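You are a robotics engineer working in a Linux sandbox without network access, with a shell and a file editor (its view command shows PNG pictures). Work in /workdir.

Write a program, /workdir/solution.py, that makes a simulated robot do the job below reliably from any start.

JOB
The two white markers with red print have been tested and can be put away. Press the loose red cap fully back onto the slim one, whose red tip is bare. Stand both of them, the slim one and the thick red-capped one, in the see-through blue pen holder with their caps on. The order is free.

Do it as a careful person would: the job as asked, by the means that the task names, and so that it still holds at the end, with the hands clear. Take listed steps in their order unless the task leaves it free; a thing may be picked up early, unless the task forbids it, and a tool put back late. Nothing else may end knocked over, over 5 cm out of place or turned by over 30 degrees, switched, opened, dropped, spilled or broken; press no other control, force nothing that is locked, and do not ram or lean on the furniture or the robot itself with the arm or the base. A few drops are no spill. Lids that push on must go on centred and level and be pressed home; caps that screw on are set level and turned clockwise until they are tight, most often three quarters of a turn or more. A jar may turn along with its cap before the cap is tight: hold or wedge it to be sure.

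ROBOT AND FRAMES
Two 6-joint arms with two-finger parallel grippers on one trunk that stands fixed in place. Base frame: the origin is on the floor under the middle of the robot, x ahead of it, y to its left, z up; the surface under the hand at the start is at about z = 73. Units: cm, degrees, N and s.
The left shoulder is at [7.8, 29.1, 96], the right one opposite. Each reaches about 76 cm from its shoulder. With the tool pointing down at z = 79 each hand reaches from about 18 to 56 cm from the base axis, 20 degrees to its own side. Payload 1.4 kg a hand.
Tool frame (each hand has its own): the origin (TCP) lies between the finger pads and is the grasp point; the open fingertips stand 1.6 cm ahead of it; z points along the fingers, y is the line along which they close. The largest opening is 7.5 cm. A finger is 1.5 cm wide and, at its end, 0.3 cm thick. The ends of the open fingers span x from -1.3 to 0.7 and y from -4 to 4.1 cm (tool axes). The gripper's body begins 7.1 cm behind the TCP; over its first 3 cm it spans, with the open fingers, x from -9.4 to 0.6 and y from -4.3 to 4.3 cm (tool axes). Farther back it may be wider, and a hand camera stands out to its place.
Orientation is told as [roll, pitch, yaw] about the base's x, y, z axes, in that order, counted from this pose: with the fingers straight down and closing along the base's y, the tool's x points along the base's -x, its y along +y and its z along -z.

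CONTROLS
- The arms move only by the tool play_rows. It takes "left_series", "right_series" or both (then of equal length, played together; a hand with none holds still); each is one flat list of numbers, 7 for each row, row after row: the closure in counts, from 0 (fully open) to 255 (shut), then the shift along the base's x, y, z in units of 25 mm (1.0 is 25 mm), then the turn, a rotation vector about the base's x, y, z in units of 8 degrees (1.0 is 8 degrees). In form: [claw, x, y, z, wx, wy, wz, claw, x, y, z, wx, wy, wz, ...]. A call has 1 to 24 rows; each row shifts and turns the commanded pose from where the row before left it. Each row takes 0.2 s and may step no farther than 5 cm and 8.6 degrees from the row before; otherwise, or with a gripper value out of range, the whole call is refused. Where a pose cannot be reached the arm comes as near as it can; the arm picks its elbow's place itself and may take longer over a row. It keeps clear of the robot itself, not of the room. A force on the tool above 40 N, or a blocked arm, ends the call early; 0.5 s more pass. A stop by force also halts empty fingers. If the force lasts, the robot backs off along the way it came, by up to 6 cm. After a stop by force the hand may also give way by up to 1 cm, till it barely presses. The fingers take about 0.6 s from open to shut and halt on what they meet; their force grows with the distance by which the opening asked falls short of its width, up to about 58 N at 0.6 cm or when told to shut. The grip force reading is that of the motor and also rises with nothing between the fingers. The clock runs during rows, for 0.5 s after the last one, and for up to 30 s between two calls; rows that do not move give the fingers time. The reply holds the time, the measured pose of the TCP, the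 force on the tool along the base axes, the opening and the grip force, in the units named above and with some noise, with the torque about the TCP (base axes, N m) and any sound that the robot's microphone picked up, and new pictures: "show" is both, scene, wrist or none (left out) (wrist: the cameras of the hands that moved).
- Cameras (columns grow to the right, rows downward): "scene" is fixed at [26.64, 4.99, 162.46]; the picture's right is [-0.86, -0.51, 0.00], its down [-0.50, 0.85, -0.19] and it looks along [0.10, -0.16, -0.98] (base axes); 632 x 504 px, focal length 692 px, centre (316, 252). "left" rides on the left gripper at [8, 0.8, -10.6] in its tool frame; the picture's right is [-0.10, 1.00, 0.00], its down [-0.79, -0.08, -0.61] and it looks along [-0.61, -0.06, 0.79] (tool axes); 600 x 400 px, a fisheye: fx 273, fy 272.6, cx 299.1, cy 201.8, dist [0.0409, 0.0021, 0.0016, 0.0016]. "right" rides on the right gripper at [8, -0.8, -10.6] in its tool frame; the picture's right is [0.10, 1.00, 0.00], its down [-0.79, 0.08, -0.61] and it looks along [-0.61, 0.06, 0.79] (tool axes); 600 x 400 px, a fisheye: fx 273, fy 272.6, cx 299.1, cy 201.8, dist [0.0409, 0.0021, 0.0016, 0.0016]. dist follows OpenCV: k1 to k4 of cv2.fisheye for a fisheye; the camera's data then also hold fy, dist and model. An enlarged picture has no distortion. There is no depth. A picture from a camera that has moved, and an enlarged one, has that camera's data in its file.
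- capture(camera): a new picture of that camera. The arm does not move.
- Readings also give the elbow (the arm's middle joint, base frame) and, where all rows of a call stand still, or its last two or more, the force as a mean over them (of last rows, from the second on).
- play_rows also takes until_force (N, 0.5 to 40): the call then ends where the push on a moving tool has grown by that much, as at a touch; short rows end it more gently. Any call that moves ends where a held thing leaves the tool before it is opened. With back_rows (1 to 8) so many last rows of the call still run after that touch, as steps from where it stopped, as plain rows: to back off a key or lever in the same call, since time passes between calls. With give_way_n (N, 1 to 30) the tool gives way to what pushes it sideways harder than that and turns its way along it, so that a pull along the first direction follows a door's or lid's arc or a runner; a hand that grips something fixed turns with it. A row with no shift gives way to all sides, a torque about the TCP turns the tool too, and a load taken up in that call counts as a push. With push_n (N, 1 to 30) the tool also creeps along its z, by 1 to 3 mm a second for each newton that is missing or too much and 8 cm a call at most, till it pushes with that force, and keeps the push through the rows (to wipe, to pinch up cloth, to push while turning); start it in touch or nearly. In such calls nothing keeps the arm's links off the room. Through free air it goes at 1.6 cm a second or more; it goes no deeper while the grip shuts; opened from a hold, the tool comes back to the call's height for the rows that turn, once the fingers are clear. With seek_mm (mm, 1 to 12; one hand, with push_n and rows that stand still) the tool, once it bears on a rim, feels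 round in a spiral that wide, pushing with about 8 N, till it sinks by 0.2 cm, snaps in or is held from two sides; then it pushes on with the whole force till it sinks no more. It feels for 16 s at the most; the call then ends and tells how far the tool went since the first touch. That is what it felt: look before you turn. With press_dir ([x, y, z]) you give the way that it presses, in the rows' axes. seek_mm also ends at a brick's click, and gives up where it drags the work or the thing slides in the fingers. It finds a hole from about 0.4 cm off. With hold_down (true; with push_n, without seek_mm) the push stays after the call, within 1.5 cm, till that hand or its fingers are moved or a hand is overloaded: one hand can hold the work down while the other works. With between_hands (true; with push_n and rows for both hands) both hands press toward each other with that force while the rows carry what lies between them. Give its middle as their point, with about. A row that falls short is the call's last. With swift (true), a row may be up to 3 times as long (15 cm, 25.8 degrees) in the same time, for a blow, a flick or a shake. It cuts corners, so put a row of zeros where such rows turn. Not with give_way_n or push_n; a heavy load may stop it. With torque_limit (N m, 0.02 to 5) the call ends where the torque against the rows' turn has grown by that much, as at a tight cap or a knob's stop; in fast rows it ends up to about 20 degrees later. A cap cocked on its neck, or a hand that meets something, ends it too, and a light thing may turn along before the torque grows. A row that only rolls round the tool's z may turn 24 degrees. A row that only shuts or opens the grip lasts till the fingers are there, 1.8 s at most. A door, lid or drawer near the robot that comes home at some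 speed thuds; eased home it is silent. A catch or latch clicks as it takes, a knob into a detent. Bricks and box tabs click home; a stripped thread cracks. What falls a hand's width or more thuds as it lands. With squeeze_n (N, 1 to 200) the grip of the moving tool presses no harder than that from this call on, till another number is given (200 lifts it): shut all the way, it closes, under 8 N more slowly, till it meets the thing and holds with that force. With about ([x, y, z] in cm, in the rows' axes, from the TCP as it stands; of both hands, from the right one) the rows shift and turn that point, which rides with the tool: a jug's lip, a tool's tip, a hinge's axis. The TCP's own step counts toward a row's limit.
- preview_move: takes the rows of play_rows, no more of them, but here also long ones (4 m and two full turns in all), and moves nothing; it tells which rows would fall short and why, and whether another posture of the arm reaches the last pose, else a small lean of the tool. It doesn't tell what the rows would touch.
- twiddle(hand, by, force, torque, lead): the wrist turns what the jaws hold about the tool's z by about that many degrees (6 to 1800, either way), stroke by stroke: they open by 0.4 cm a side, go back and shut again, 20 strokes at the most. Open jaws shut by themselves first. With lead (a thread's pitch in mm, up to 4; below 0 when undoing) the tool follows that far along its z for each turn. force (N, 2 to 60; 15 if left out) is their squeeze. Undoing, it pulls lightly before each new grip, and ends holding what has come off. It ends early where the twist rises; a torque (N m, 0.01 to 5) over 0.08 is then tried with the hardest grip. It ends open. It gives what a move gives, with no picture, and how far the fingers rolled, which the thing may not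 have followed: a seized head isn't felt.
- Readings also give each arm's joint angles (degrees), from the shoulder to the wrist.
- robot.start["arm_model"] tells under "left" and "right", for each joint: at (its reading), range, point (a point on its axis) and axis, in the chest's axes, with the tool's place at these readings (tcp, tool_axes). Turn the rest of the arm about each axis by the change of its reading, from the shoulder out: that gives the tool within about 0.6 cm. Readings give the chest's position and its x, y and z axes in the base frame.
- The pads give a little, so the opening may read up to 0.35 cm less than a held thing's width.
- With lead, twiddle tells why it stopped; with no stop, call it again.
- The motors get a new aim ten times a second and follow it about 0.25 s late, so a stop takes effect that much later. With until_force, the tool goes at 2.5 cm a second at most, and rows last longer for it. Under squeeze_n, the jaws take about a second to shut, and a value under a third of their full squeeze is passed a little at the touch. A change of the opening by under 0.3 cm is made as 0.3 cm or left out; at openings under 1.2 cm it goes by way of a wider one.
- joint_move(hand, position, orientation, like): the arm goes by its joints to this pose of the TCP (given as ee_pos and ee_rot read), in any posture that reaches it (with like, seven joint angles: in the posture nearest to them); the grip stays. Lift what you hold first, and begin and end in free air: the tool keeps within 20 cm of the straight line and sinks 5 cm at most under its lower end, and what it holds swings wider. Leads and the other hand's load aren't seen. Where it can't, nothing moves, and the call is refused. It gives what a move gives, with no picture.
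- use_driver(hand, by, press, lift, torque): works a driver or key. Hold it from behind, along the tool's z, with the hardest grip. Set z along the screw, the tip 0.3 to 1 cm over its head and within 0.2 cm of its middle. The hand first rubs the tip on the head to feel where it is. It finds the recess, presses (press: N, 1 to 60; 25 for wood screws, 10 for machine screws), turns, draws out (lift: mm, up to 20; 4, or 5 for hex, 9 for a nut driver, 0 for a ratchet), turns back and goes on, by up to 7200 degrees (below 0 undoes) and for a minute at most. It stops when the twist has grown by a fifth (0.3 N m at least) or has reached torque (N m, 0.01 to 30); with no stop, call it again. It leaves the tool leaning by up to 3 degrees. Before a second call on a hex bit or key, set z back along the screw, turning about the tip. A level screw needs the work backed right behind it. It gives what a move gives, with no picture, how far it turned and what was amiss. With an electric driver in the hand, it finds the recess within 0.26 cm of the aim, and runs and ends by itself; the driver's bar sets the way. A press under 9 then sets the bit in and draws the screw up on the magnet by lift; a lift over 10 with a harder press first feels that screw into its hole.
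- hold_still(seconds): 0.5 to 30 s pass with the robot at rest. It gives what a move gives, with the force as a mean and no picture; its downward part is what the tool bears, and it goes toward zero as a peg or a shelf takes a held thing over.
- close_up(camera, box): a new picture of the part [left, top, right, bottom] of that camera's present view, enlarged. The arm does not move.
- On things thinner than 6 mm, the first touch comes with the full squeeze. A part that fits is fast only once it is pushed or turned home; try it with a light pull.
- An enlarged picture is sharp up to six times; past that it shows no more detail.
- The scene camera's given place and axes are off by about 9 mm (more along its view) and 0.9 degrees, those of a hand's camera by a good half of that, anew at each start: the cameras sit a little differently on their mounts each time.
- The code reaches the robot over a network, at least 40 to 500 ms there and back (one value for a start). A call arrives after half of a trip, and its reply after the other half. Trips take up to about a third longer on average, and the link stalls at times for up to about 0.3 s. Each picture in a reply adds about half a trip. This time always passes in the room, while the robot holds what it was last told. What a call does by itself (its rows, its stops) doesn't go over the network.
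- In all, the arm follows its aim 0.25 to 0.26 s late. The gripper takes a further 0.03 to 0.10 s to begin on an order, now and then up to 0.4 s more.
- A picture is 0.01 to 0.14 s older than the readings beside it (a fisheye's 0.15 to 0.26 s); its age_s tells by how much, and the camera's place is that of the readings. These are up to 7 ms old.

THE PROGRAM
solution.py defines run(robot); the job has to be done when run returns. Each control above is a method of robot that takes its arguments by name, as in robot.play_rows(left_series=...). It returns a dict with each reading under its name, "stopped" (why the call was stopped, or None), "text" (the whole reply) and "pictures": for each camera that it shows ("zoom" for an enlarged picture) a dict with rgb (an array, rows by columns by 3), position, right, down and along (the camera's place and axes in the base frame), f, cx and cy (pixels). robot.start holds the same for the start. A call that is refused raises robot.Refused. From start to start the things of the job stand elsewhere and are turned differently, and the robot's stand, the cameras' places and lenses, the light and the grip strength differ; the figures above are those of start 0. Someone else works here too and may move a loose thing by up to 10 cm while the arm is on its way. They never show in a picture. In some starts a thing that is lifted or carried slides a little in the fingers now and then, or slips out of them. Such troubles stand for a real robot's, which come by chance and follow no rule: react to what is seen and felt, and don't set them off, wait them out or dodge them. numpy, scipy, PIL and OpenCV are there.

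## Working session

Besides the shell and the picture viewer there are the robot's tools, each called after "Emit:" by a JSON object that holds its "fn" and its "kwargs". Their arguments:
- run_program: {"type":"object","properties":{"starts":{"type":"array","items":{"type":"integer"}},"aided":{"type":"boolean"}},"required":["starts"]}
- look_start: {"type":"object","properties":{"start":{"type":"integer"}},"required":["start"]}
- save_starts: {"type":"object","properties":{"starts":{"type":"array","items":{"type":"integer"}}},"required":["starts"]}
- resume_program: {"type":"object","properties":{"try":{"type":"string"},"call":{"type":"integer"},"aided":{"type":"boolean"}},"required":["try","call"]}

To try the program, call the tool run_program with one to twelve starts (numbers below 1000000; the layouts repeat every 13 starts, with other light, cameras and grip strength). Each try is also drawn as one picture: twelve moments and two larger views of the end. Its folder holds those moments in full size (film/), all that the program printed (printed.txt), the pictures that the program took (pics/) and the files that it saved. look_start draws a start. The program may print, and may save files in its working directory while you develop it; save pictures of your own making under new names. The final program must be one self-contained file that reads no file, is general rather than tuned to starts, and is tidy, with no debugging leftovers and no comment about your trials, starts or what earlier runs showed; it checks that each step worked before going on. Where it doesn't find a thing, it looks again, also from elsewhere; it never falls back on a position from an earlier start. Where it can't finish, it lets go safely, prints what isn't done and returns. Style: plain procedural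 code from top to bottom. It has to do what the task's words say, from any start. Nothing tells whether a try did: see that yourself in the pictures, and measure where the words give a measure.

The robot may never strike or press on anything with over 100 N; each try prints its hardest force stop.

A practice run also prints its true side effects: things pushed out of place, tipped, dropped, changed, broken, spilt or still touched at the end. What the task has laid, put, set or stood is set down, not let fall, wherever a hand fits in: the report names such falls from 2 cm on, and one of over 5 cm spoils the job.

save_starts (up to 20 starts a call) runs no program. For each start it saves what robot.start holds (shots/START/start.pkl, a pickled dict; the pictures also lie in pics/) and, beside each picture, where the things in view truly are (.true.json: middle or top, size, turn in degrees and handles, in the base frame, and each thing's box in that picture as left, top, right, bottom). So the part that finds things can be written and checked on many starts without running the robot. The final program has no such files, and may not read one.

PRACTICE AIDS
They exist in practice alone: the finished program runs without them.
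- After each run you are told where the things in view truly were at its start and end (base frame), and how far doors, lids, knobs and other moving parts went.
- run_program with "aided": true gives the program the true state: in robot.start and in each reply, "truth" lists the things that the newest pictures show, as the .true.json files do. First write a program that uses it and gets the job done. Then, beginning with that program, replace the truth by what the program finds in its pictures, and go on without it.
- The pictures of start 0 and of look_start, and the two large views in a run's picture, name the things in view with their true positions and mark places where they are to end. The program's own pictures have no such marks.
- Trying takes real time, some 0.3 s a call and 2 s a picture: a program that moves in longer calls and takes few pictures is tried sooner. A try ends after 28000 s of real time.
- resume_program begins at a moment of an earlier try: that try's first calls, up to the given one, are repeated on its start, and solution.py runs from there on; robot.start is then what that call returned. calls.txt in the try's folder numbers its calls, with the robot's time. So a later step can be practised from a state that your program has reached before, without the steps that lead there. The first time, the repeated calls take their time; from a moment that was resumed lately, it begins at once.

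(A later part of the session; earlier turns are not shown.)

Emit:
{"fn": "run_program", "kwargs": {"starts": [104,105,107,108,109,111], "aided": true}}

```text
start 104: the program ran to its end; ended at 388 s after 223 calls; force stops 0; side effects: marker red is still touched; marker red/cap is still touched; picture: runs/020_start104/film.png
truly, at the start (base frame, cm): red ink permanent marker middle [44.8, 0.4, 73.8], turned 179.0 degrees; pen holder top [55.2, -6.3, 73.4], turned -153.0 degrees; red ink slim permanent marker middle [45.0, -16.6, 73.6], turned 180.0 degrees; slim permanent marker cap middle [34.9, -8.0, 75.1], turned 180.0 degrees; refillable permanent marker cap middle [46.8, 11.4, 73.8], turned 117.0 degrees; permanent marker cap middle [44.7, -4.7, 73.8], turned 179.0 degrees; fineliner cap middle [50.1, 2.7, 73.6], turned 56.0 degrees; black ink refillable permanent marker middle [51.4, 13.7, 73.8], turned 117.0 degrees; pen holder middle [55.2, -6.3, 78.4], turned -153.0 degrees; fineliner middle [54.5, -0.2, 73.5], turned 56.0 degrees; rubber stamp middle [49.0, 27.0, 76.9], turned -160.0 degrees; curled top note middle [63.7, -27.2, 75.9], its own corners [[68.0, -26.7, 79.0], [59.6, -28.8, 79.0], [59.8, -29.6, 73.6], [68.2, -27.5, 73.6]], 36% lying open; sticky note pad middle [63.2, -25.2, 73.3], turned -166.0 degrees; click pen middle [63.0, -26.2, 74.0], turned 104.0 degrees; slim permanent marker cap middle [65.9, -0.7, 73.7], turned 28.0 degrees; slim whiteboard marker cap middle [69.3, 3.5, 73.7], turned 20.0 degrees
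truly, at the end (base frame, cm): red ink permanent marker middle [44.8, 0.4, 73.8], turned 179.0 degrees; pen holder top [55.2, -6.3, 73.4], turned -153.0 degrees; red ink slim permanent marker middle [32.6, -23.8, 87.6], turned 96.0 degrees; slim permanent marker cap middle [28.2, 25.1, 84.8], turned -132.0 degrees; rubber stamp middle [49.0, 27.0, 76.9], turned -160.0 degrees; refillable permanent marker cap middle [46.8, 11.4, 73.8], turned 117.0 degrees; permanent marker cap middle [44.7, -4.7, 73.8], turned 179.0 degrees; black ink refillable permanent marker middle [51.4, 13.7, 73.8], turned 117.0 degrees; ink pad middle [50.0, 41.0, 73.8], turned 180.0 degrees; pen holder middle [55.2, -6.3, 78.4], turned -153.0 degrees; fineliner cap middle [50.1, 2.7, 73.6], turned 56.0 degrees; curled top note middle [63.7, -27.2, 75.9], its own corners [[68.0, -26.7, 79.0], [59.6, -28.8, 79.0], [59.8, -29.6, 73.6], [68.2, -27.5, 73.6]], 36% lying open; sticky note pad middle [63.2, -25.2, 73.3], turned -166.0 degrees; click pen middle [63.0, -26.2, 74.0], turned 104.0 degrees; fineliner middle [54.5, -0.2, 73.5], turned 56.0 degrees; block of packing slips middle [64.0, 32.5, 73.5], turned -172.0 degrees
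 0.11 -0.05  0.01] off [-0.18  0.03 -0.05] 0.2 lag [ 0.29 -0.03  0.05] w [0.2 1.  0.5 0.6 0.7 0.3] Fz -0.8
[318|210]       steer l by [ 0.18 -0.03  0.05] off [-0.04  0.05 -0.08] 0.3 lag [0.43 0.02 0.13] w [0.3 0.8 0.4 0.4 0.5 0.2] Fz -0.6
[320|211]       steer l by [ 0.04 -0.05  0.08] off [-0.03  0.02 -0.03] 0.2 lag [ 0.4  -0.14  0.46] w [0.2 0.9 0.5 0.6 0.4 0.3] Fz -1.4
[320|212]    sight right bare mid [31.07 10.19 79.42] axis [ 0.   -0.02  1.  ] score 0.58 cap mid [31.07 10.07 85.96] axis [ 0.   -0.02  1.  ] score 0.38
[320|213]    sight left bare mid [31.67  6.85 79.84] axis [0.07 0.18 0.98] score 0.74 cap mid [32.29  8.23 86.59] axis [0.04 0.15 0.99] score 0.87
[320|213]    offset [-0.02 -0.02 -0.02] resid [ 0. -0.  0.  0.] tilts [-0.11  0.08] lean [-0.12 -0.01  0.  ]
[320|213] thread halt 2 mouth 10.75 miss [-0.02 -0.02 -0.  ] 0.03 lean 0.12 way [0.02 0.01 1.  ]
[320|213] TRUTH slim [31.9, 9.3, 79.4] y60 t3; cap [32.1, 9.6, 85.9] y99 t2
[322|214]       steer l by [ 0.02  0.01 -0.4 ] off [ 0.06 -0.13  0.2 ] 0.4 lag [ 0.24  0.07 -0.27] w [0.4 1.2 0.7 0.6 0.4 0.3] Fz 1.2
[323|215]       steer l by [-0.07  0.13 -0.4 ] off [-0.   -0.1  -0.16] 0.2 lag [ 0.24  0.17 -0.11] w [0.5 0.9 0.7 0.4 0.3 0.3] Fz 0.6
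[323|216]    sight right bare mid [31.08 10.19 79.42] axis [ 0.   -0.02  1.  ] score 0.61 cap mid [31.12 10.03 85.24] axis [ 0.01 -0.02  1.  ] score 0.33
[323|217]    sight left bare mid [31.62  6.89 79.84] axis [0.07 0.18 0.98] score 0.88 cap mid [32.3   8.13 85.82] axis [0.05 0.15 0.99] score 0.88
[323|217]    offset [ 0.02 -0.08 -0.02] resid [ 0.   -0.02  0.    0.01] tilts [ 0.14 -0.13] lean [ 0.16 -0.01  0.  ]
[323|217] thread halt 3 mouth 9.97 miss [ 0.02 -0.08 -0.  ] 0.09 lean 0.16 way [0.03 0.02 1.  ]
[323|217] TRUTH slim [31.9, 9.3, 79.4] y60 t3; cap [32.1, 9.5, 85.2] y99 t3
[343|218] TEXT [the left tool went since the first touch: [-0.03, 0.0, -0.02]]
[343|218]    press 18 [31.53  7.78 85.47] F [0.7, 0.3, 9.5]
[360|219] TEXT [the left tool went since the first touch: [-0.06, -0.01, -0.01]]
[360|219]    press 24 [31.46  7.76 85.47] F [0.2, 0.4, 8.6]
[377|220] TEXT [the left tool went since the first touch: [-0.04, 0.0, -0.01]]
[377|220]    press 30 [31.38  7.81 85.47] F [0.0, -0.1, 10.3]
[377|220] RESULT False
[379|221]       steer l by [0.  0.  5.5] off [-1.34  0.72 -2.11] 1.7 lag [ 1.83 -0.73  2.81] w [0.  0.  0.  8.1 0.  0. ] Fz -4.6
[379|221] travel left [31. 24. 88.] rows 16 spare 0.3
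[383|222] travel right [ 31. -24.  88.] rows 19 spare 0.3

start 105: the program ran to its end; ended at 39 s after 34 calls; force stops 0; side effects: marker red is still touched; marker red/cap is still touched; picture: runs/020_start105/film.png
truly, at the start (base frame, cm): red ink permanent marker middle [49.8, 10.4, 73.8], turned 179.0 degrees; red ink slim permanent marker middle [50.0, -6.6, 73.6], turned 180.0 degrees; slim permanent marker cap middle [39.9, 2.0, 75.1], turned 180.0 degrees; refillable permanent marker cap middle [51.8, 21.4, 73.8], turned 117.0 degrees; permanent marker cap middle [49.7, 5.3, 73.8], turned 179.0 degrees; black ink refillable permanent marker middle [56.4, 23.7, 73.8], turned 117.0 degrees; pen holder middle [58.8, -1.6, 78.4], turned 71.0 degrees; rubber stamp middle [54.0, 37.0, 76.9], turned -160.0 degrees; fineliner middle [63.6, -5.5, 73.5], turned -79.0 degrees; curled top note middle [68.7, -17.2, 75.9], its own corners [[73.0, -16.7, 79.0], [64.7, -18.8, 79.0], [64.8, -19.6, 73.6], [73.2, -17.5, 73.6]], 36% lying open; click pen middle [68.0, -16.2, 74.0], turned 104.0 degrees; sticky note pad middle [68.2, -15.2, 73.3], turned -166.0 degrees; fineliner cap middle [68.7, -4.5, 73.6], turned -79.0 degrees; slim permanent marker cap middle [70.9, 9.3, 73.7], turned 28.0 degrees; slim whiteboard marker cap middle [74.3, 13.5, 73.7], turned 20.0 degrees; black ink slim permanent marker middle [73.3, 4.8, 73.7], turned 28.0 degrees
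truly, at the end (base frame, cm): red ink permanent marker middle [49.8, 10.4, 73.8], turned 179.0 degrees; pen holder top [58.8, -1.6, 73.4], turned 71.0 degrees; red ink slim permanent marker middle [49.9, -6.7, 77.5], turned 180.0 degrees; slim permanent marker cap middle [31.4, 23.9, 87.0], turned -159.0 degrees; pen holder middle [58.8, -1.6, 78.4], turned 71.0 degrees; permanent marker cap middle [49.7, 5.3, 73.8], turned 179.0 degrees; fineliner middle [63.6, -5.5, 73.5], turned -79.0 degrees; sticky note pad middle [68.2, -15.2, 73.3], turned -166.0 degrees; fineliner cap middle [68.7, -4.5, 73.6], turned -79.0 degrees; curled top note middle [68.7, -17.2, 75.9], its own corners [[73.0, -16.7, 79.0], [64.7, -18.8, 79.0], [64.8, -19.6, 73.6], [73.2, -17.5, 73.6]], 36% lying open; click pen middle [68.0, -16.2, 74.0], turned 104.0 degrees; refillable permanent marker cap middle [51.8, 21.4, 73.8], turned 117.0 degrees; click pen button middle [74.4, -14.7, 74.0], slid to -0.0 (shut 0.0, open 0.8); black ink slim permanent marker middle [73.3, 4.8, 73.7], turned 28.0 degrees; slim permanent marker cap middle [70.9, 9.3, 73.7], turned 28.0 degrees; rubber stamp middle [54.0, 37.0, 76.9], turned -160.0 degrees
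truly, parts that move: click pen button slides from 0 (shut) to 8 (open) mm: -0 at the start, -0 to -0 on the way, -0 at the end
l by [ 0.09 -0.21  0.14] off [0.1  0.03 0.09] 0.4 lag [ 0.01 -0.05 -0.31] w [0.3 0.7 0.4 0.6 0.8 0.3] Fz -0.1
[14|14]       steer l by [-0.1  -0.03 -1.59] off [ 0.15 -0.13  0.13] 0.6 lag [-0.2   0.12 -0.58] w [0.3 0.9 0.3 0.1 0.7 0.2] Fz 1.7
[16|15]       steer l by [-0.15  0.13 -0.13] off [ 0.12 -0.08 -0.01] 0.4 lag [-0.04  0.22 -0.42] w [0.3 0.8 0.3 0.4 0.6 0. ] Fz 2.4
[19|17]    gap 1.29
[21|18]       steer l by [0.  0.  4.5] off [-0.25  0.21 -0.62] 0.8 lag [ 0.39 -0.18  0.81] w [0.3 1.4 0.7 0.7 0.6 0. ] Fz -2.5
[21|19]    grip left {name: cap, foot: ([0.67, 0.  , 3.41]), axis: ([-0.37,  0.  , -0.93]), score: 1.0} -> {name: cap, foot: ([0.48, 0.23, 3.51]), axis: ([-0.27, -0.07, -0.96]), score: 0.75} gap 1.29
[21|19] travel left [31. 24. 88.] rows 10 spare 0.3
[24|20] take bare ((0.66), right, {name: bare, foot: ([-7.35,  0.  ,  3.57]), axis: ([ 0.94,  0.  , -0.34]), score: 1.0}, ([-0.98,  0.01, -0.17]))
[24|20] travel right [51.34 -8.84 81.47] rows 14 spare 0.3
[27|22]    pick bare mid [49.55 -7.18 73.07] axis [-0.09 -1.    0.03] score 0.94 at [51.68 -8.92 82.31]
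[29|23]       steer r by [-2.43  0.02 -5.36] off [-0.14  0.26 -0.15] 1.0 lag [-0.37 -0.16 -0.63] w [0.2 0.9 0.6 0.4 0.9 1. ] Fz 1.7
[29|24]    pick bare mid [49.9  -7.37 72.96] axis [-0.09 -0.99  0.03] score 0.75 at [49.11 -8.64 76.8 ]
[30|25]       steer r by [ 0.48 -0.46 -1.46] off [-0.06  0.23  0.12] 0.2 lag [ 0.09 -0.36 -0.48] w [0.4 1.1 0.5 0.5 0.9 0.6] Fz 1.0
[32|26]       steer r by [ 0.06 -0.23 -0.12] off [ 0.05 -0.04 -0.03] 0.3 lag [-0.22 -0.47 -0.67] w [0.5 1.  0.5 0.4 0.6 0.6] Fz 1.4
[32|27]       steer r by [-0.05  0.04 -0.4 ] off [-0.06 -0.09  0.08] 0.4 lag [-0.25 -0.22 -0.76] w [0.3 1.2 0.3 0.5 0.4 0.2] Fz 1.8
[34|28]       steer r by [ 0.06  0.09 -0.4 ] off [0.07 0.2  0.16] 0.6 lag [-0.22 -0.16 -0.77] w [0.2 1.5 0.  0.1 0.4 0.3] Fz 3.2
[34|29]       steer r by [-0.07 -0.2  -0.4 ] off [ 0.18 -0.01  0.4 ] 0.3 lag [-0.36 -0.3  -1.17] w [0.  1.9 0.  0.  0.5 0.5] Fz 4.2
[35|30]       steer r by [-0.18  0.01 -0.4 ] off [0.14 0.09 0.39] 0.3 lag [-0.53 -0.36 -1.56] w [0.1 2.2 0.3 0.4 0.6 0.6] Fz 5.0
[35|30]    touch 0.9
[37|32]    gap 1.07
[39|33]       steer r by [0.  0.  4.5] off [-0.32 -0.11 -0.62] 0.8 lag [0.39 0.19 0.95] w [0.3 1.8 0.7 0.7 0.4 0.2] Fz -2.5
[39|34]    grip right {name: bare, foot: ([-7.35,  0.  ,  3.57]), axis: ([ 0.94,  0.  , -0.34]), score: 1.0} -> {name: bare, foot: ([-7.38, -0.  ,  2.41]), axis: ([ 0.98, -0.01, -0.22]), score: 0.57} gap 1.07
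[39|34] capping None

start 107: the program ran to its end; ended at 340 s after 162 calls; force stops 0; side effects: marker red is still touched; marker red/cap is still touched; picture: runs/020_start107/film.png
truly, at the start (base frame, cm): red ink permanent marker middle [39.8, 5.4, 73.8], turned 179.0 degrees; pen holder top [50.2, -4.5, 73.4], turned 12.0 degrees; red ink slim permanent marker middle [40.0, -11.6, 73.6], turned 180.0 degrees; slim permanent marker cap middle [29.9, -3.0, 75.1], turned 180.0 degrees; permanent marker cap middle [39.7, 0.3, 73.8], turned 179.0 degrees; refillable permanent marker cap middle [41.8, 16.4, 73.8], turned 117.0 degrees; pen holder middle [50.2, -4.5, 78.4], turned 12.0 degrees; fineliner middle [49.3, -10.6, 73.5], turned -139.0 degrees; black ink refillable permanent marker middle [46.4, 18.7, 73.8], turned 117.0 degrees; fineliner cap middle [52.8, -14.5, 73.6], turned -139.0 degrees; rubber stamp middle [44.0, 32.0, 76.9], turned -160.0 degrees; curled top note middle [58.7, -22.2, 75.9], its own corners [[63.0, -21.7, 79.0], [54.7, -23.8, 79.0], [54.8, -24.6, 73.6], [63.2, -22.5, 73.6]], 36% lying open; click pen middle [58.0, -21.2, 74.0], turned 104.0 degrees; sticky note pad middle [58.2, -20.2, 73.3], turned -166.0 degrees; slim permanent marker cap middle [60.9, 4.3, 73.7], turned 28.0 degrees
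truly, at the end (base frame, cm): red ink permanent marker middle [39.8, 5.4, 73.8], turned 179.0 degrees; pen holder top [50.2, -4.5, 73.4], turned 12.0 degrees; red ink slim permanent marker middle [32.4, -23.8, 87.6], turned 98.0 degrees; slim permanent marker cap middle [30.8, 25.2, 84.4], turned -91.0 degrees; rubber stamp middle [44.0, 32.0, 76.9], turned -160.0 degrees; refillable permanent marker cap middle [41.8, 16.4, 73.8], turned 117.0 degrees; black ink refillable permanent marker middle [46.4, 18.7, 73.8], turned 117.0 degrees; fineliner middle [49.3, -10.6, 73.5], turned -139.0 degrees; fineliner cap middle [52.8, -14.5, 73.6], turned -139.0 degrees; permanent marker cap middle [39.7, 0.3, 73.8], turned 179.0 degrees; pen holder middle [50.2, -4.5, 78.4], turned 12.0 degrees; ink pad middle [45.0, 46.0, 73.8], turned 180.0 degrees; curled top note middle [58.7, -22.2, 75.9], its own corners [[63.0, -21.7, 79.0], [54.7, -23.8, 79.0], [54.8, -24.6, 73.6], [63.2, -22.5, 73.6]], 36% lying open; click pen middle [58.0, -21.2, 74.0], turned 104.0 degrees; sticky note pad middle [58.2, -20.2, 73.3], turned -166.0 degrees; block of packing slips middle [59.0, 37.5, 73.5], turned -172.0 degrees
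truly, parts that move: click pen button slides from 0 (shut) to 8 (open) mm: -0 at the start, -0 to -0 on the way, -0 at the end
steer r by [-0.07 -0.09 -0.4 ] off [-0.04 -0.03 -0.08] 0.1 lag [-0.28 -0.06 -1.24] w [0.3 0.7 0.  0.3 0.9 0. ] Fz 1.1
[310|147]       steer r by [ 0.04  0.03 -0.4 ] off [-0.1  -0.08  0.19] 0.2 lag [-0.19  0.01 -1.43] w [0.3 1.1 0.4 0.4 0.  0. ] Fz 0.3
[311|148]       steer r by [ 0.1   0.08 -0.4 ] off [0.11 0.1  0.33] 0.7 lag [-0.3  -0.09 -1.76] w [0.3 1.3 0.  0.7 0.  0.2] Fz 4.0
[312|149]       steer r by [-0.11 -0.1  -0.4 ] off [0.13 0.09 0.38] 0.8 lag [-0.44 -0.19 -2.14] w [0.3 1.4 0.  0.  0.  0. ] Fz 3.9
[312|149] stand 0.14
[312|149] travel left [26.86  9.4  91.84] rows 21 spare 0.3
[317|151]    grip left {name: cap, foot: ([ 0.52, -0.2 ,  3.01]), axis: ([-0.36, -0.01, -0.93]), score: 0.82} -> {name: cap, foot: ([ 0.48, -0.16,  3.03]), axis: ([-0.36, -0.01, -0.93]), score: 0.77} gap 1.4
[317|152]    nib for left bare mid [27.21  8.53 79.41] axis [-0.07  0.06  1.  ] score 0.93 for right bare mid [27.12 10.1  79.51] axis [-0.   -0.01  1.  ] score 0.60
[321|153]       steer l by [ 1.28 -1.41  0.93] off [-0.23 -0.16  0.49] 0.6 lag [ 1.15 -1.44  2.1 ] w [0.  0.7 1.  0.4 0.3 0.2] Fz -1.2
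[322|154]       steer l by [ 0.23  0.16 -0.49] off [-0.12 -0.17 -0.02] 0.4 lag [ 1.1  -1.01  1.68] w [0.3 0.4 1.3 0.6 0.5 0. ] Fz 1.3
[322|155]    sight right bare mid [27.1  10.16 79.57] axis [-0.   -0.02  1.  ] score 0.78 cap mid [26.68  9.32 89.57] axis [0.09 0.04 1.  ] score 0.91
[322|156]    sight left bare mid [27.17  8.69 79.25] axis [-0.07  0.07  1.  ] score 0.86 cap mid [26.42  8.94 90.  ] axis [-0.    0.01  1.  ] score 0.82
[322|156]    offset [-0.61 -0.73 -0.59] resid [-0.01  0.03 -0.01 -0.04] tilts [ 6.13 -4.67] lean [ 7.16 -0.16  0.  ]
[322|156] thread halt 0 mouth 14.32 miss [-0.61 -0.74 -0.01] 0.96 lean 7.13 way [-0.   -0.02  1.  ]
[322|156] TRUTH slim [27.0, 10.0, 79.4] y68 t3; cap [26.2, 9.5, 89.3] y135 t6
[326|157]       steer l by [ 0.24  0.76 -0.56] off [-0.1  -0.06 -0.11] 0.7 lag [ 1.15 -1.15  2.09] w [0.3 1.  1.6 1.  0.9 0.3] Fz 0.2
[327|158]       steer l by [0.1  0.06 0.11] off [-0.08  0.02 -0.08] 0.2 lag [ 1.23 -1.17  2.18] w [0.3 1.  1.5 1.  0.8 0.1] Fz -0.8
[328|159]       steer l by [ 0.08 -0.02  0.08] off [0.11 0.08 0.3 ] 0.4 lag [ 1.44 -1.42  2.55] w [0.2 0.7 1.1 0.4 0.5 0.2] Fz -2.3
[328|159] RESULT False
[330|160]       steer l by [0.  0.  5.5] off [-0.26  0.18  0.14] 0.2 lag [ 1.27 -1.21  2.52] w [0.3 0.  1.6 0.3 0.5 0.2] Fz -2.8
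[330|160] travel left [31. 24. 88.] rows 18 spare 2.13
[335|161] travel right [ 31. -24.  88.] rows 18 spare 0.3

start 108: the program ran to its end; ended at 273 s after 144 calls; force stops 0; side effects: marker red is still touched; marker red/cap is still touched; picture: runs/020_start108/film.png
truly, at the start (base frame, cm): red ink permanent marker middle [49.8, 0.4, 73.8], turned 179.0 degrees; pen holder top [59.8, -9.7, 73.4], turned 158.0 degrees; red ink slim permanent marker middle [50.0, -16.6, 73.6], turned 180.0 degrees; slim permanent marker cap middle [39.9, -8.0, 75.1], turned 180.0 degrees; permanent marker cap middle [49.7, -4.7, 73.8], turned 179.0 degrees; pen holder middle [59.8, -9.7, 78.4], turned 158.0 degrees; curled top note middle [68.7, -27.2, 75.9], its own corners [[73.0, -26.7, 79.0], [64.6, -28.8, 79.0], [64.8, -29.6, 73.6], [73.2, -27.5, 73.6]], 36% lying open; click pen middle [68.0, -26.2, 74.0], turned 104.0 degrees; sticky note pad middle [68.2, -25.2, 73.3], turned -166.0 degrees; ink pad middle [55.0, 41.0, 73.8], turned 180.0 degrees; fineliner middle [64.0, -5.2, 73.5], turned 7.0 degrees; rubber stamp middle [54.0, 27.0, 76.9], turned -160.0 degrees; marker refill pot middle [55.0, 56.0, 76.5], turned -120.0 degrees; fineliner cap middle [63.2, 0.0, 73.6], turned 7.0 degrees; refillable permanent marker cap middle [51.8, 11.4, 73.8], turned 117.0 degrees; mesh pen pot middle [55.5, 69.0, 77.9], turned 180.0 degrees
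truly, at the end (base frame, cm): red ink permanent marker middle [49.8, 0.4, 73.8], turned 179.0 degrees; pen holder top [59.8, -9.7, 73.4], turned 158.0 degrees; red ink slim permanent marker middle [33.3, -23.4, 88.3], turned 91.0 degrees; slim permanent marker cap middle [28.1, 25.6, 84.6], turned -180.0 degrees; rubber stamp middle [54.0, 27.0, 76.9], turned -160.0 degrees; refillable permanent marker cap middle [51.8, 11.4, 73.8], turned 117.0 degrees; permanent marker cap middle [49.7, -4.7, 73.8], turned 179.0 degrees; black ink refillable permanent marker middle [56.4, 13.7, 73.8], turned 117.0 degrees; pen holder middle [59.8, -9.7, 78.4], turned 158.0 degrees; ink pad middle [55.0, 41.0, 73.8], turned 180.0 degrees; curled top note middle [68.7, -27.2, 75.9], its own corners [[73.0, -26.7, 79.0], [64.6, -28.8, 79.0], [64.8, -29.6, 73.6], [73.2, -27.5, 73.6]], 36% lying open; fineliner middle [64.0, -5.2, 73.5], turned 7.0 degrees; sticky note pad middle [68.2, -25.2, 73.3], turned -166.0 degrees; click pen middle [68.0, -26.2, 74.0], turned 104.0 degrees; marker refill pot middle [55.0, 56.0, 76.5], turned -120.0 degrees; fineliner cap middle [63.2, 0.0, 73.6], turned 7.0 degrees
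: [-0.06, 0.0, -0.01]]
[214|125]    press 24 [27.73  7.62 85.65] F [-0.5, 1.2, 10.3]
[231|126] TEXT [the left tool went since the first touch: [-0.05, 0.0, -0.02]]
[231|126]    press 30 [27.59  7.61 85.63] F [-1.0, 0.8, 9.1]
[231|126] RESULT False
[233|127]       steer l by [0.  0.  5.5] off [-1.91  1.55 -2.1 ] 0.4 lag [ 2.26 -1.63  3.01] w [0.  0.  0.  5.9 0.5 0. ] Fz -2.6
[233|127] travel left [31. 24. 88.] rows 19 spare 0.3
[238|128] travel right [ 31. -24.  88.] rows 18 spare 0.3
[242|129] capping ((0.64), ([33.,  6., 73.]), ([0.9 , 0.44, 0.  ]), ([ 0.82, -0.57,  0.  ]))
[242|129] travel right [33.71  4.88 84.2 ] rows 16 spare 0.3
[247|131]    grip right {name: bare, foot: ([-7.41, -0.15,  3.75]), axis: ([ 0.95,  0.  , -0.3 ]), score: 0.63} -> {name: bare, foot: ([-7.61, -0.22,  3.5 ]), axis: ([ 0.96,  0.01, -0.27]), score: 0.58} gap 1.12
[249|132]       steer r by [-0.5  -0.08 -3.1 ] off [-0.14  0.01 -0.03] 0.6 lag [-0.47 -0.02 -1.44] w [0.1 1.9 0.7 0.7 0.8 0. ] Fz 1.5
[250|133]       steer r by [ 0.14 -0.01 -0.4 ] off [0.07 0.06 0.17] 0.2 lag [-0.47 -0.14 -1.62] w [0.2 2.2 1.  0.2 0.9 0. ] Fz 1.3
[251|134]       steer r by [-0.07 -0.06 -0.4 ] off [-0.13 -0.08 -0.15] 0.4 lag [-0.38 -0.08 -1.47] w [0.2 1.9 1.  0.  0.6 0. ] Fz 2.4
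[252|135]       steer r by [ 0.13  0.08 -0.4 ] off [-0.05  0.04  0.07] 0.3 lag [-0.3  -0.13 -1.74] w [0.2 1.9 0.9 0.3 0.8 0. ] Fz 3.9
[253|136]       steer r by [ 0.05 -0.04 -0.4 ] off [0.12 0.03 0.36] 0.4 lag [-0.43 -0.16 -2.1 ] w [0.2 2.2 0.6 1.  1.  0. ] Fz 3.2
[254|137]       steer r by [-0.12 -0.03 -0.4 ] off [0.02 0.08 0.34] 1.5 lag [-0.72 -0.39 -2.58] w [0.  2.3 0.1 0.  0.  0. ] Fz 0.9
[254|137] stand 0.26
[254|137] travel left [32.43  5.65 92.15] rows 20 spare 0.3
[259|139]    grip left {name: cap, foot: ([0.51, 0.29, 3.19]), axis: ([-0.36,  0.  , -0.93]), score: 0.95} -> {name: cap, foot: ([0.52, 0.3 , 3.2 ]), axis: ([-0.36,  0.  , -0.93]), score: 0.95} gap 1.25
[259|140]    nib for left bare mid [32.17  4.13 79.32] axis [-0.06  0.01  1.  ] score 0.88 for right bare mid [33.04  6.09 79.62] axis [-0.01 -0.02  1.  ] score 0.58
[262|141]       steer l by [ 1.42 -2.23  0.95] off [-0.77  0.51 -0.33] 0.8 lag [ 2.17 -1.74  2.47] w [0.  1.5 2.6 1.9 0.4 0.2] Fz -1.0
[262|141] RESULT False
[264|142]       steer l by [0.  0.  5.5] off [-0.59  0.48  0.28] 0.3 lag [ 2.17 -1.71  3.23] w [0.  0.1 3.8 1.4 0.3 0.2] Fz -3.1
[264|142] travel left [31. 24. 88.] rows 17 spare 2.59
[268|143] travel right [ 31. -24.  88.] rows 18 spare 0.3

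start 109: the program ran to its end; ended at 87 s after 73 calls; force stops 0; side effects: marker red/cap is still touched; picture: runs/020_start109/film.png
truly, at the start (base frame, cm): red ink permanent marker middle [49.8, 0.4, 73.8], turned 179.0 degrees; pen holder top [60.0, -8.1, 73.4], turned 87.0 degrees; red ink slim permanent marker middle [50.0, -16.6, 73.6], turned 180.0 degrees; slim permanent marker cap middle [39.9, -8.0, 75.1], turned 180.0 degrees; refillable permanent marker cap middle [51.8, 11.4, 73.8], turned 117.0 degrees; permanent marker cap middle [49.7, -4.7, 73.8], turned 179.0 degrees; black ink refillable permanent marker middle [56.4, 13.7, 73.8], turned 117.0 degrees; rubber stamp middle [54.0, 27.0, 76.9], turned -160.0 degrees; pen holder middle [60.0, -8.1, 78.4], turned 87.0 degrees; fineliner middle [65.6, -10.6, 73.5], turned -64.0 degrees; ink pad middle [55.0, 41.0, 73.8], turned 180.0 degrees; slim permanent marker cap middle [70.9, -0.7, 73.7], turned 28.0 degrees
truly, at the end (base frame, cm): red ink permanent marker middle [49.8, 0.4, 73.8], turned 179.0 degrees; pen holder top [60.8, -7.5, 73.4], turned 89.0 degrees; red ink slim permanent marker middle [52.8, -16.6, 73.6], turned 0.0 degrees; slim permanent marker cap middle [31.5, 24.0, 87.0], turned -136.0 degrees; pen holder middle [60.8, -7.5, 78.4], turned 89.0 degrees; permanent marker cap middle [49.7, -4.7, 73.8], turned 179.0 degrees; fineliner middle [65.6, -10.6, 73.5], turned -64.0 degrees; sticky note pad middle [68.2, -25.2, 73.3], turned -166.0 degrees; curled top note middle [68.7, -27.2, 75.9], its own corners [[73.0, -26.7, 79.0], [64.6, -28.8, 79.0], [64.8, -29.6, 73.6], [73.2, -27.5, 73.6]], 36% lying open; click pen middle [68.0, -26.2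, 74.0], turned 104.0 degrees; fineliner cap middle [70.3, -8.2, 73.6], turned -64.0 degrees; click pen button middle [74.4, -24.7, 74.0], slid to -0.0 (shut 0.0, open 0.8); black ink slim permanent marker middle [73.3, -5.2, 73.7], turned 28.0 degrees; slim permanent marker cap middle [70.9, -0.7, 73.7], turned 28.0 degrees; refillable permanent marker cap middle [51.8, 11.4, 73.8], turned 117.0 degrees; black ink slim whiteboard marker middle [76.0, -1.3, 73.7], turned 20.0 degrees
truly, parts that move: click pen button slides from 0 (shut) to 8 (open) mm: -0 at the start, -0 to -0 on the way, -0 at the end
0.  0.6] Fz 3.3
[67|55]       steer r by [-0.94 -0.41 -1.04] off [0.8  0.5  0.76] 2.4 lag [-1.86 -0.93 -2.07] w [0.1 0.  1.8 0.  0.  0.6] Fz 6.2
[68|56]       steer r by [-0.8  -0.5  -0.76] off [0.39 0.01 0.45] 1.3 lag [-2.29 -0.95 -2.43] w [0.  0.  1.1 1.1 0.3 0.6] Fz 5.8
[68|56] FAILED take_marker_and_cap ()
[68|56] travel right [ 25. -30.  95.] rows 15 spare 0.3
[72|59]    holder {top: ([60.04, -8.45, 84.53]), spin: (488.20), score: 0.88, axis: ([-0.,  0.,  1.])}
[72|60]    find scene rough 0.95 thick mid [49.4  -0.92 73.85] axis [-0.01 -1.    0.  ] score 0.94
[72|61]    find scene rough 0.82 bare mid [ 52.43 -17.62  73.65] axis [-0. -1.  0.] score 0.97
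[72|61] SURVEY [60.18 -8.61 83.9 ] [thick mid [49.4  -0.92 73.85] axis [-0.01 -1.    0.  ] score 0.94, bare mid [ 52.43 -17.62  73.65] axis [-0. -1.  0.] score 0.97]
[72|61] TRUTH thick [49.8, 0.4, 73.8] y179 t90; slim [52.8, -16.6, 73.6] y0 t90; cap [31.5, 24.0, 87.0] y-136 t15; holder [60.4, -7.8, 78.4] y88 t0
[72|61] take bare ((0.34), right, {name: bare, foot: ([-7.35,  0.  ,  3.57]), axis: ([ 0.94,  0.  , -0.34]), score: 1.0}, ([-1.,  0.,  0.]))
[72|61] travel right [ 52.43 -19.39  81.49] rows 13 spare 0.3
[77|63]    pick bare mid [ 53.53 -15.76  73.92] axis [-0. -1.  0.] score 0.95 at [ 52.71 -19.55  82.27]
[79|64]       steer r by [ 0.82  2.02 -4.52] off [0.25 0.32 0.12] 1.0 lag [-0.03  0.04 -0.42] w [0.  0.7 1.3 0.2 0.  0.7] Fz 1.6
[79|65]    pick bare mid [ 53.3  -15.81  73.79] axis [ 0. -1. -0.] score 0.95 at [ 53.78 -17.21  77.87]
[80|66]       steer r by [-0.48 -0.37 -1.74] off [0.23 0.46 0.43] 1.7 lag [-1.   -0.61 -1.41] w [0.1 1.3 1.1 0.  0.  0. ] Fz 4.4
[81|67]       steer r by [-0.23 -0.46 -0.43] off [0.31 0.33 0.43] 1.0 lag [-0.66 -0.79 -1.36] w [0.2 1.3 0.1 0.  0.5 0.6] Fz 4.0
[82|68]       steer r by [-0.31 -0.33 -0.43] off [0.55 0.22 0.42] 1.1 lag [-1.28 -1.03 -1.8 ] w [0.2 1.3 1.  0.  0.9 0.8] Fz 5.5
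[83|69]       steer r by [-0.55 -0.22 -0.4 ] off [0.54 0.19 0.33] 1.4 lag [-1.84 -1.23 -2.1 ] w [0.2 0.  1.2 0.  1.4 1. ] Fz 6.0
[84|70]       steer r by [-0.54 -0.19 -0.4 ] off [0.45 0.29 0.33] 1.5 lag [-2.34 -1.41 -2.38] w [0.1 0.  0.8 0.  1.8 0.9] Fz 5.4
[85|71]       steer r by [-0.45 -0.29 -0.4 ] off [ 0.14 -0.2   0.39] 0.5 lag [-1.9  -1.21 -2.4 ] w [0.  0.4 0.6 0.  1.3 0.8] Fz 5.2
[85|71]    touch 1.77
[85|71]    gap 3.98
[87|73]       steer r by [0. 0. 5.] off [-0.54 -0.52 -1.23] 2.0 lag [ 0.4  -0.24  0.93] w [0.2 2.1 2.3 0.6 0.  0. ] Fz -2.2
[87|73] FAILED take_marker_and_cap ()

start 111: the program ran to its end; ended at 162 s after 141 calls; force stops 0; side effects: marker red is still touched; marker red/cap is still touched; picture: runs/020_start111/film.png
truly, at the start (base frame, cm): red ink permanent marker middle [44.8, 10.4, 73.8], turned 179.0 degrees; pen holder top [56.1, -1.5, 73.4], turned 82.0 degrees; red ink slim permanent marker middle [45.0, -6.6, 73.6], turned 180.0 degrees; slim permanent marker cap middle [34.9, 2.0, 75.1], turned 180.0 degrees; permanent marker cap middle [44.7, 5.3, 73.8], turned 179.0 degrees; refillable permanent marker cap middle [46.8, 21.4, 73.8], turned 117.0 degrees; black ink refillable permanent marker middle [51.4, 23.7, 73.8], turned 117.0 degrees; pen holder middle [56.1, -1.5, 78.4], turned 82.0 degrees; rubber stamp middle [49.0, 37.0, 76.9], turned -160.0 degrees; fineliner middle [61.5, -4.4, 73.5], turned -68.0 degrees; slim permanent marker cap middle [65.9, 9.3, 73.7], turned 28.0 degrees; curled top note middle [63.7, -17.2, 75.9], its own corners [[68.0, -16.7, 79.0], [59.7, -18.8, 79.0], [59.8, -19.6, 73.6], [68.2, -17.5, 73.6]], 36% lying open
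truly, at the end (base frame, cm): red ink permanent marker middle [44.8, 10.4, 73.8], turned 179.0 degrees; pen holder top [56.1, -1.5, 73.4], turned 82.0 degrees; red ink slim permanent marker middle [32.3, -23.9, 86.7], turned 93.0 degrees; slim permanent marker cap middle [30.7, 24.2, 88.1], turned -103.0 degrees; refillable permanent marker cap middle [46.8, 21.4, 73.8], turned 117.0 degrees; rubber stamp middle [49.0, 37.0, 76.9], turned -160.0 degrees; black ink refillable permanent marker middle [51.4, 23.7, 73.8], turned 117.0 degrees; permanent marker cap middle [44.7, 5.3, 73.8], turned 179.0 degrees; pen holder middle [56.1, -1.5, 78.4], turned 82.0 degrees; curled top note middle [63.7, -17.2, 75.9], its own corners [[68.0, -16.7, 79.0], [59.7, -18.8, 79.0], [59.8, -19.6, 73.6], [68.2, -17.5, 73.6]], 36% lying open; click pen middle [63.0, -16.2, 74.0], turned 104.0 degrees; sticky note pad middle [63.2, -15.2, 73.3], turned -166.0 degrees; ink pad middle [50.0, 51.0, 73.8], turned 180.0 degrees; fineliner middle [61.5, -4.4, 73.5], turned -68.0 degrees; slim permanent marker cap middle [65.9, 9.3, 73.7], turned 28.0 degrees; block of packing slips middle [64.0, 42.5, 73.5], turned -172.0 degrees
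t bare mid [26.26  3.32 79.67] axis [0.05 0.23 0.97] score 0.72 cap mid [26.67  5.16 87.45] axis [-0.01  0.16  0.99] score 0.85
[142|127]    offset [0.11 0.12 0.01] resid [ 0.01 -0.02  0.    0.02] tilts [-1.75  0.04] lean [-1.31 -1.4  -0.  ]
[142|127] thread halt 1 mouth 12.19 miss [0.11 0.12 0.  ] 0.17 lean 1.91 way [0.   0.06 1.  ]
[142|127] TRUTH slim [27.1, 5.9, 79.4] y67 t6; cap [27.2, 6.6, 87.3] y127 t5
[144|128]       steer l by [-0.05 -0.06  0.01] off [-0.1  -0.06  0.08] 0.4 lag [0.04 0.06 0.13] w [0.3 0.8 0.7 0.  0.4 0.4] Fz -0.9
[145|129]       steer l by [ 0.1   0.06 -0.08] off [0.09 0.09 0.05] 0.3 lag [-0.07 -0.01  0.08] w [0.  0.5 0.6 0.  0.2 0.5] Fz -0.3
[146|130]       steer l by [-0.09 -0.09 -0.05] off [ 0.01 -0.01  0.02] 0.2 lag [ 0.12 -0.16  0.02] w [0.1 0.6 0.6 0.  0.4 0.6] Fz -0.6
[146|131]    sight right bare mid [27.03  6.23 80.47] axis [ 0.   -0.03  1.  ] score 0.60 cap mid [27.04  6.   88.53] axis [-0.02 -0.04  1.  ] score 0.36
[146|132]    sight left bare mid [26.28  3.3  79.67] axis [0.05 0.23 0.97] score 0.78 cap mid [26.62  5.09 87.43] axis [0.02 0.19 0.98] score 0.85
[146|132]    offset [ 0.03  0.06 -0.01] resid [ 0.   -0.01  0.    0.01] tilts [-1.37 -0.18] lean [-0.93 -1.31  0.  ]
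[146|132] thread halt 1 mouth 12.2 miss [0.03 0.06 0.  ] 0.07 lean 1.6 way [0.   0.05 1.  ]
[146|132] TRUTH slim [27.1, 5.9, 79.4] y67 t6; cap [27.1, 6.6, 87.3] y127 t3
[148|133]       steer l by [ 0.01 -0.03 -0.4 ] off [ 0.08 -0.11  0.27] 0.5 lag [-0.18  0.14 -0.48] w [0.3 0.8 0.9 0.3 0.6 0.4] Fz 1.8
[149|134]       steer l by [-0.08  0.11 -0.41] off [-0.08  0.09 -0.13] 0.3 lag [-0.14  0.07 -0.35] w [0.4 0.8 0.7 0.2 0.8 0.3] Fz 2.7
[149|135]       steer l by [ 0.08 -0.12 -0.39] off [ 0.02 -0.07  0.13] 0.5 lag [-0.15  0.13 -0.48] w [0.1 0.9 0.7 0.2 0.3 0.1] Fz 1.3
[150|136]       steer l by [-0.02  0.05 -0.4 ] off [-0.11 -0.05 -0.04] 0.3 lag [-0.05  0.21 -0.45] w [0.1 0.9 0.7 0.2 0.5 0.2] Fz 1.8
[150|137]    sight right bare mid [27.02  6.22 80.47] axis [ 0.   -0.03  1.  ] score 0.60 cap mid [27.03  6.07 87.16] axis [ 0.02 -0.02  1.  ] score 0.28
[150|138]    sight left bare mid [26.2   3.38 79.66] axis [0.05 0.23 0.97] score 0.73 cap mid [26.5   4.95 86.11] axis [0.04 0.21 0.98] score 0.86
[150|138] RESULT False
[153|139]       steer l by [0.  0.  5.5] off [ 0.13 -0.07 -0.11] 0.6 lag [ 0.1  -0.04  0.43] w [0.1 1.4 0.3 0.2 0.3 0. ] Fz -2.3
[153|139] travel left [31. 24. 88.] rows 20 spare 0.3
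[158|140] travel right [ 31. -24.  88.] rows 17 spare 0.3
```

```bash
cd /workdir; for s in 104 107 108 111; do echo == $s; grep "thread\|RESULT\|press\|TEXT\|STOP\|DROP" runs/020_start$s/printed.txt | grep -v "TEXT.*first touch: \[-\?0.0" | sed 's/  */ /g' | cut -c1-130; done
```

```text
== 104
[78|53] thread halt 0 mouth 14.15 miss [-0.29 -1.19 -0.02] 1.23 lean 6.45 way [ 0. -0.02 1. ]
[83|58] thread halt 0 mouth 13.58 miss [-0.31 -0.11 -0. ] 0.32 lean 1.06 way [-0.08 -0.06 1. ]
[89|63] thread halt 0 mouth 13.65 miss [-0.02 0.01 0. ] 0.02 lean 0.45 way [-0.07 -0.07 1. ]
[95|69] thread halt 1 mouth 12.23 miss [0.19 0.12 0. ] 0.22 lean 1.42 way [-0.02 -0.03 1. ]
[100|74] thread halt 1 mouth 12.19 miss [-0.02 0.06 0. ] 0.07 lean 1.34 way [-0.02 -0.03 1. ]
[105|79] thread halt 2 mouth 11.98 miss [0.14 0.34 0.01] 0.37 lean 0.4 way [0.01 0.02 1. ]
[111|84] thread halt 1 mouth 12.01 miss [ 0. -0.1 -0. ] 0.1 lean 1.28 way [0.02 0.04 1. ]
[117|90] thread halt 2 mouth 10.9 miss [0.07 0.06 0. ] 0.09 lean 0.62 way [0.07 0.07 1. ]
[122|95] thread halt 2 mouth 10.76 miss [0.02 0.01 0. ] 0.03 lean 0.9 way [0.07 0.07 0.99]
[126|99] RESULT False
[159|117] thread halt 0 mouth 14.37 miss [-0.41 -0.75 -0.02] 0.86 lean 5.51 way [-0.01 -0.02 1. ]
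[164|122] thread halt 0 mouth 13.78 miss [-0.19 -0.1 -0. ] 0.21 lean 1.45 way [-0.08 -0.05 1. ]
[171|128] thread halt 1 mouth 12.26 miss [0.09 0.18 0.01] 0.2 lean 0.26 way [-0.03 -0.01 1. ]
[173|131] thread halt 1 mouth 12.14 miss [0.16 0.11 0. ] 0.2 lean 0.21 way [-0.03 -0.01 1. ]
[179|136] thread halt 1 mouth 12.32 miss [ 0.19 -0.19 -0. ] 0.27 lean 0.47 way [-0.03 -0.01 1. ]
[184|141] thread halt 1 mouth 12.18 miss [-0.07 -0. -0. ] 0.07 lean 0.26 way [-0.03 -0.01 1. ]
[190|147] thread halt 2 mouth 10.8 miss [ 0.12 -0.08 -0. ] 0.15 lean 0.35 way [ 0.01 -0.01 1. ]
[194|151] thread halt 2 mouth 10.73 miss [-0.05 -0.01 -0. ] 0.05 lean 0.13 way [ 0.01 -0.01 1. ]
[198|155] thread halt 3 mouth 10.04 miss [0.04 0.02 0. ] 0.04 lean 0.03 way [0.03 0. 1. ]
[217|156] press 18 [31.48 7.87 85.45] F [-1.2, 1.0, 9.7]
[234|157] press 24 [31.38 7.9 85.46] F [-2.4, 1.2, 9.3]
[249|158] STOP stopped in row 4 (left hand): it sank and bears again, or is held from two sides; the commanded pose is now the mea
[249|158] press 30 [31.45 7.84 85.53] F [1.0, 0.0, 0.9]
[249|158] RESULT True
[251|159] TEXT [heard: pop]
[282|177] thread halt 0 mouth 15.05 miss [-0.23 -0.13 -0. ] 0.26 lean 7.16 way [ 0. -0.01 1. ]
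[288|182] thread halt 0 mouth 13.56 miss [-0.12 0.04 0. ] 0.12 lean 1.94 way [-0.01 0.03 1. ]
[293|187] thread halt 1 mouth 12.14 miss [-0.03 -0.06 -0. ] 0.07 lean 0.42 way [-0.03 0.02 1. ]
[299|193] thread halt 2 mouth 10.63 miss [0.08 0.07 0. ] 0.11 lean 0.37 way [0.02 0.03 1. ]
[304|198] thread halt 2 mouth 10.69 miss [0.02 0.12 0. ] 0.12 lean 0.19 way [0.02 0.03 1. ]
[309|203] thread halt 2 mouth 10.98 miss [ 0.1 0.01 -0. ] 0.1 lean 0.16 way [0.02 0.02 1. ]
[314|208] thread halt 2 mouth 10.79 miss [-0.11 0.04 0. ] 0.12 lean 0.25 way [0.02 0.01 1. ]
[320|213] thread halt 2 mouth 10.75 miss [-0.02 -0.02 -0. ] 0.03 lean 0.12 way [0.02 0.01 1. ]
[323|217] thread halt 3 mouth 9.97 miss [ 0.02 -0.08 -0. ] 0.09 lean 0.16 way [0.03 0.02 1. ]
[343|218] press 18 [31.53 7.78 85.47] F [0.7, 0.3, 9.5]
[360|219] press 24 [31.46 7.76 85.47] F [0.2, 0.4, 8.6]
[377|220] press 30 [31.38 7.81 85.47] F [0.0, -0.1, 10.3]
[377|220] RESULT False
== 107
[87|57] thread halt 0 mouth 14.17 miss [-0.37 -0.45 -0.01] 0.58 lean 7.34 way [-0. -0.02 1. ]
[93|62] thread halt 0 mouth 13.24 miss [-0.2 0.37 0.01] 0.43 lean 0.3 way [0.01 0.07 1. ]
[96|65] thread halt 0 mouth 13.71 miss [0.07 0.03 0. ] 0.07 lean 0.19 way [-0. 0.05 1. ]
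[103|71] thread halt 1 mouth 12.14 miss [-0.11 -0.01 -0. ] 0.11 lean 0.28 way [-0.03 0.04 1. ]
[110|77] thread halt 2 mouth 10.71 miss [-0.11 0.03 0. ] 0.12 lean 0.89 way [-0.07 0.05 1. ]
[116|82] thread halt 2 mouth 10.95 miss [ 0.07 -0.03 -0. ] 0.08 lean 0.98 way [-0.07 0.04 1. ]
[121|87] thread halt 3 mouth 9.96 miss [-0.01 0.04 0. ] 0.04 lean 2.65 way [-0.06 0.03 1. ]
[141|88] press 18 [27.09 10.29 86.27] F [-2.0, 0.0, 10.2]
[158|89] press 24 [27. 10.13 86.3 ] F [1.6, 0.0, 10.3]
[167|90] STOP stopped in row 4 (left hand): it sank and bears again, or is held from two sides; the commanded pose is now the meas
[167|90] press 30 [27.04 10.11 86.34] F [1.0, -0.7, 1.6]
[167|90] RESULT True
[169|91] TEXT [heard: pop]
[201|107] thread halt 0 mouth 14.35 miss [-0.57 -0.56 -0.01] 0.79 lean 7.32 way [-0. -0.01 1. ]
[207|112] thread halt 0 mouth 13.6 miss [0.23 0.16 0. ] 0.28 lean 0.67 way [-0.01 -0. 1. ]
[213|117] thread halt 0 mouth 13.73 miss [0.02 0.07 0. ] 0.08 lean 0.15 way [-0.01 -0.02 1. ]
[220|123] thread halt 1 mouth 12.32 miss [0.07 0.02 0. ] 0.07 lean 0.62 way [-0.02 0.04 1. ]
[227|129] thread halt 2 mouth 10.77 miss [-0.08 -0.04 -0. ] 0.09 lean 0.51 way [-0.01 0.05 1. ]
[232|134] thread halt 3 mouth 9.79 miss [-0.11 0.06 0. ] 0.13 lean 1.94 way [-0.03 0.03 1. ]
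[252|135] press 18 [27.37 9.76 86.23] F [1.0, -0.7, 10.8]
[269|136] press 24 [27.33 9.77 86.25] F [2.1, -1.7, 9.5]
[286|137] press 30 [27.26 9.76 86.25] F [-0.4, -1.8, 10.0]
[286|137] RESULT False
[322|156] thread halt 0 mouth 14.32 miss [-0.61 -0.74 -0.01] 0.96 lean 7.13 way [-0. -0.02 1. ]
[328|159] RESULT False
== 108
[70|50] thread halt 0 mouth 14.74 miss [-0.04 -0.15 -0. ] 0.16 lean 5.23 way [-0.01 -0.02 1. ]
[75|55] thread halt 0 mouth 13.42 miss [-0.28 0.19 0. ] 0.34 lean 0.6 way [-0.07 -0.02 1. ]
[79|59] thread halt 0 mouth 13.66 miss [-0.02 -0.05 -0. ] 0.06 lean 0.14 way [-0.07 -0.02 1. ]
[85|65] thread halt 1 mouth 12.31 miss [ 0.15 -0.06 -0. ] 0.16 lean 0.25 way [-0.04 0. 1. ]
[87|68] thread halt 1 mouth 12.24 miss [0.02 0.04 0. ] 0.05 lean 0.02 way [-0.04 0.01 1. ]
[93|74] thread halt 2 mouth 10.79 miss [-0.02 0.04 0. ] 0.04 lean 0.36 way [-0.05 0.01 1. ]
[97|79] thread halt 3 mouth 9.93 miss [0.07 0.1 0. ] 0.13 lean 2.52 way [-0.01 0.06 1. ]
[116|80] press 18 [30. 7.95 85.65] F [-2.3, 0.8, 11.1]
[123|81] STOP stopped in row 4 (left hand): it sank and bears again, or is held from two sides; the commanded pose is now the meas
[123|81] press 24 [29.88 7.74 85.74] F [0.8, 0.0, 0.5]
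[123|81] RESULT True
[126|82] TEXT [heard: pop]
[154|98] thread halt 0 mouth 14.83 miss [-0.01 -0.11 -0. ] 0.12 lean 4.88 way [-0.01 -0.02 1. ]
[159|103] thread halt 0 mouth 13.91 miss [-0.25 -0.04 -0. ] 0.26 lean 0.24 way [-0.09 -0.05 0.99]
[164|108] thread halt 0 mouth 13.63 miss [0.07 0.06 0. ] 0.09 lean 0.36 way [-0.07 -0.03 1. ]
[169|113] thread halt 1 mouth 12.25 miss [-0.05 -0.05 -0. ] 0.07 lean 1.61 way [-0.09 -0.03 1. ]
[174|119] thread halt 2 mouth 10.76 miss [0.03 0.06 0. ] 0.06 lean 0.63 way [-0.05 -0. 1. ]
[178|123] thread halt 3 mouth 9.77 miss [-0.07 0.04 0. ] 0.09 lean 0.25 way [-0.06 0.01 1. ]
[197|124] press 18 [27.8 7.61 85.63] F [0.0, -0.3, 11.9]
[214|125] press 24 [27.73 7.62 85.65] F [-0.5, 1.2, 10.3]
[231|126] press 30 [27.59 7.61 85.63] F [-1.0, 0.8, 9.1]
[231|126] RESULT False
[262|141] RESULT False
== 111
[54|46] thread halt 0 mouth 15.71 miss [0.52 0.42 0.01] 0.66 lean 8.8 way [ 0.01 -0.02 1. ]
[58|51] thread halt 0 mouth 13.52 miss [-0.14 0.31 0.01] 0.34 lean 2.55 way [-0.03 0.08 1. ]
[60|55] thread halt 0 mouth 13.67 miss [-0.01 0.09 0. ] 0.09 lean 1.28 way [-0.02 0.07 1. ]
[65|61] RESULT False
[90|76] thread halt 0 mouth 15.57 miss [0.53 0.36 0.01] 0.64 lean 8.92 way [-0. -0.02 1. ]
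[94|81] thread halt 0 mouth 13.66 miss [-0.1 0.18 0. ] 0.21 lean 0.36 way [-0.05 0.07 1. ]
[99|87] thread halt 1 mouth 12.27 miss [0.13 0.01 0. ] 0.13 lean 0.47 way [-0. 0.09 1. ]
[102|93] thread halt 2 mouth 10.82 miss [0.04 0.01 0. ] 0.04 lean 0.39 way [0.01 0.13 0.99]
[105|97] RESULT False
[131|112] thread halt 0 mouth 15.21 miss [0.11 0.03 0. ] 0.12 lean 7.84 way [ 0. -0.02 1. ]
[135|117] thread halt 0 mouth 13.45 miss [-0.24 0.23 0.01] 0.33 lean 1.69 way [-0.07 0.01 1. ]
[137|121] thread halt 0 mouth 13.58 miss [-0.05 -0.01 -0. ] 0.05 lean 0.65 way [-0.06 0. 1. ]
[142|127] thread halt 1 mouth 12.19 miss [0.11 0.12 0. ] 0.17 lean 1.91 way [0. 0.06 1. ]
[146|132] thread halt 1 mouth 12.2 miss [0.03 0.06 0. ] 0.07 lean 1.6 way [0. 0.05 1. ]
[150|138] RESULT False
```

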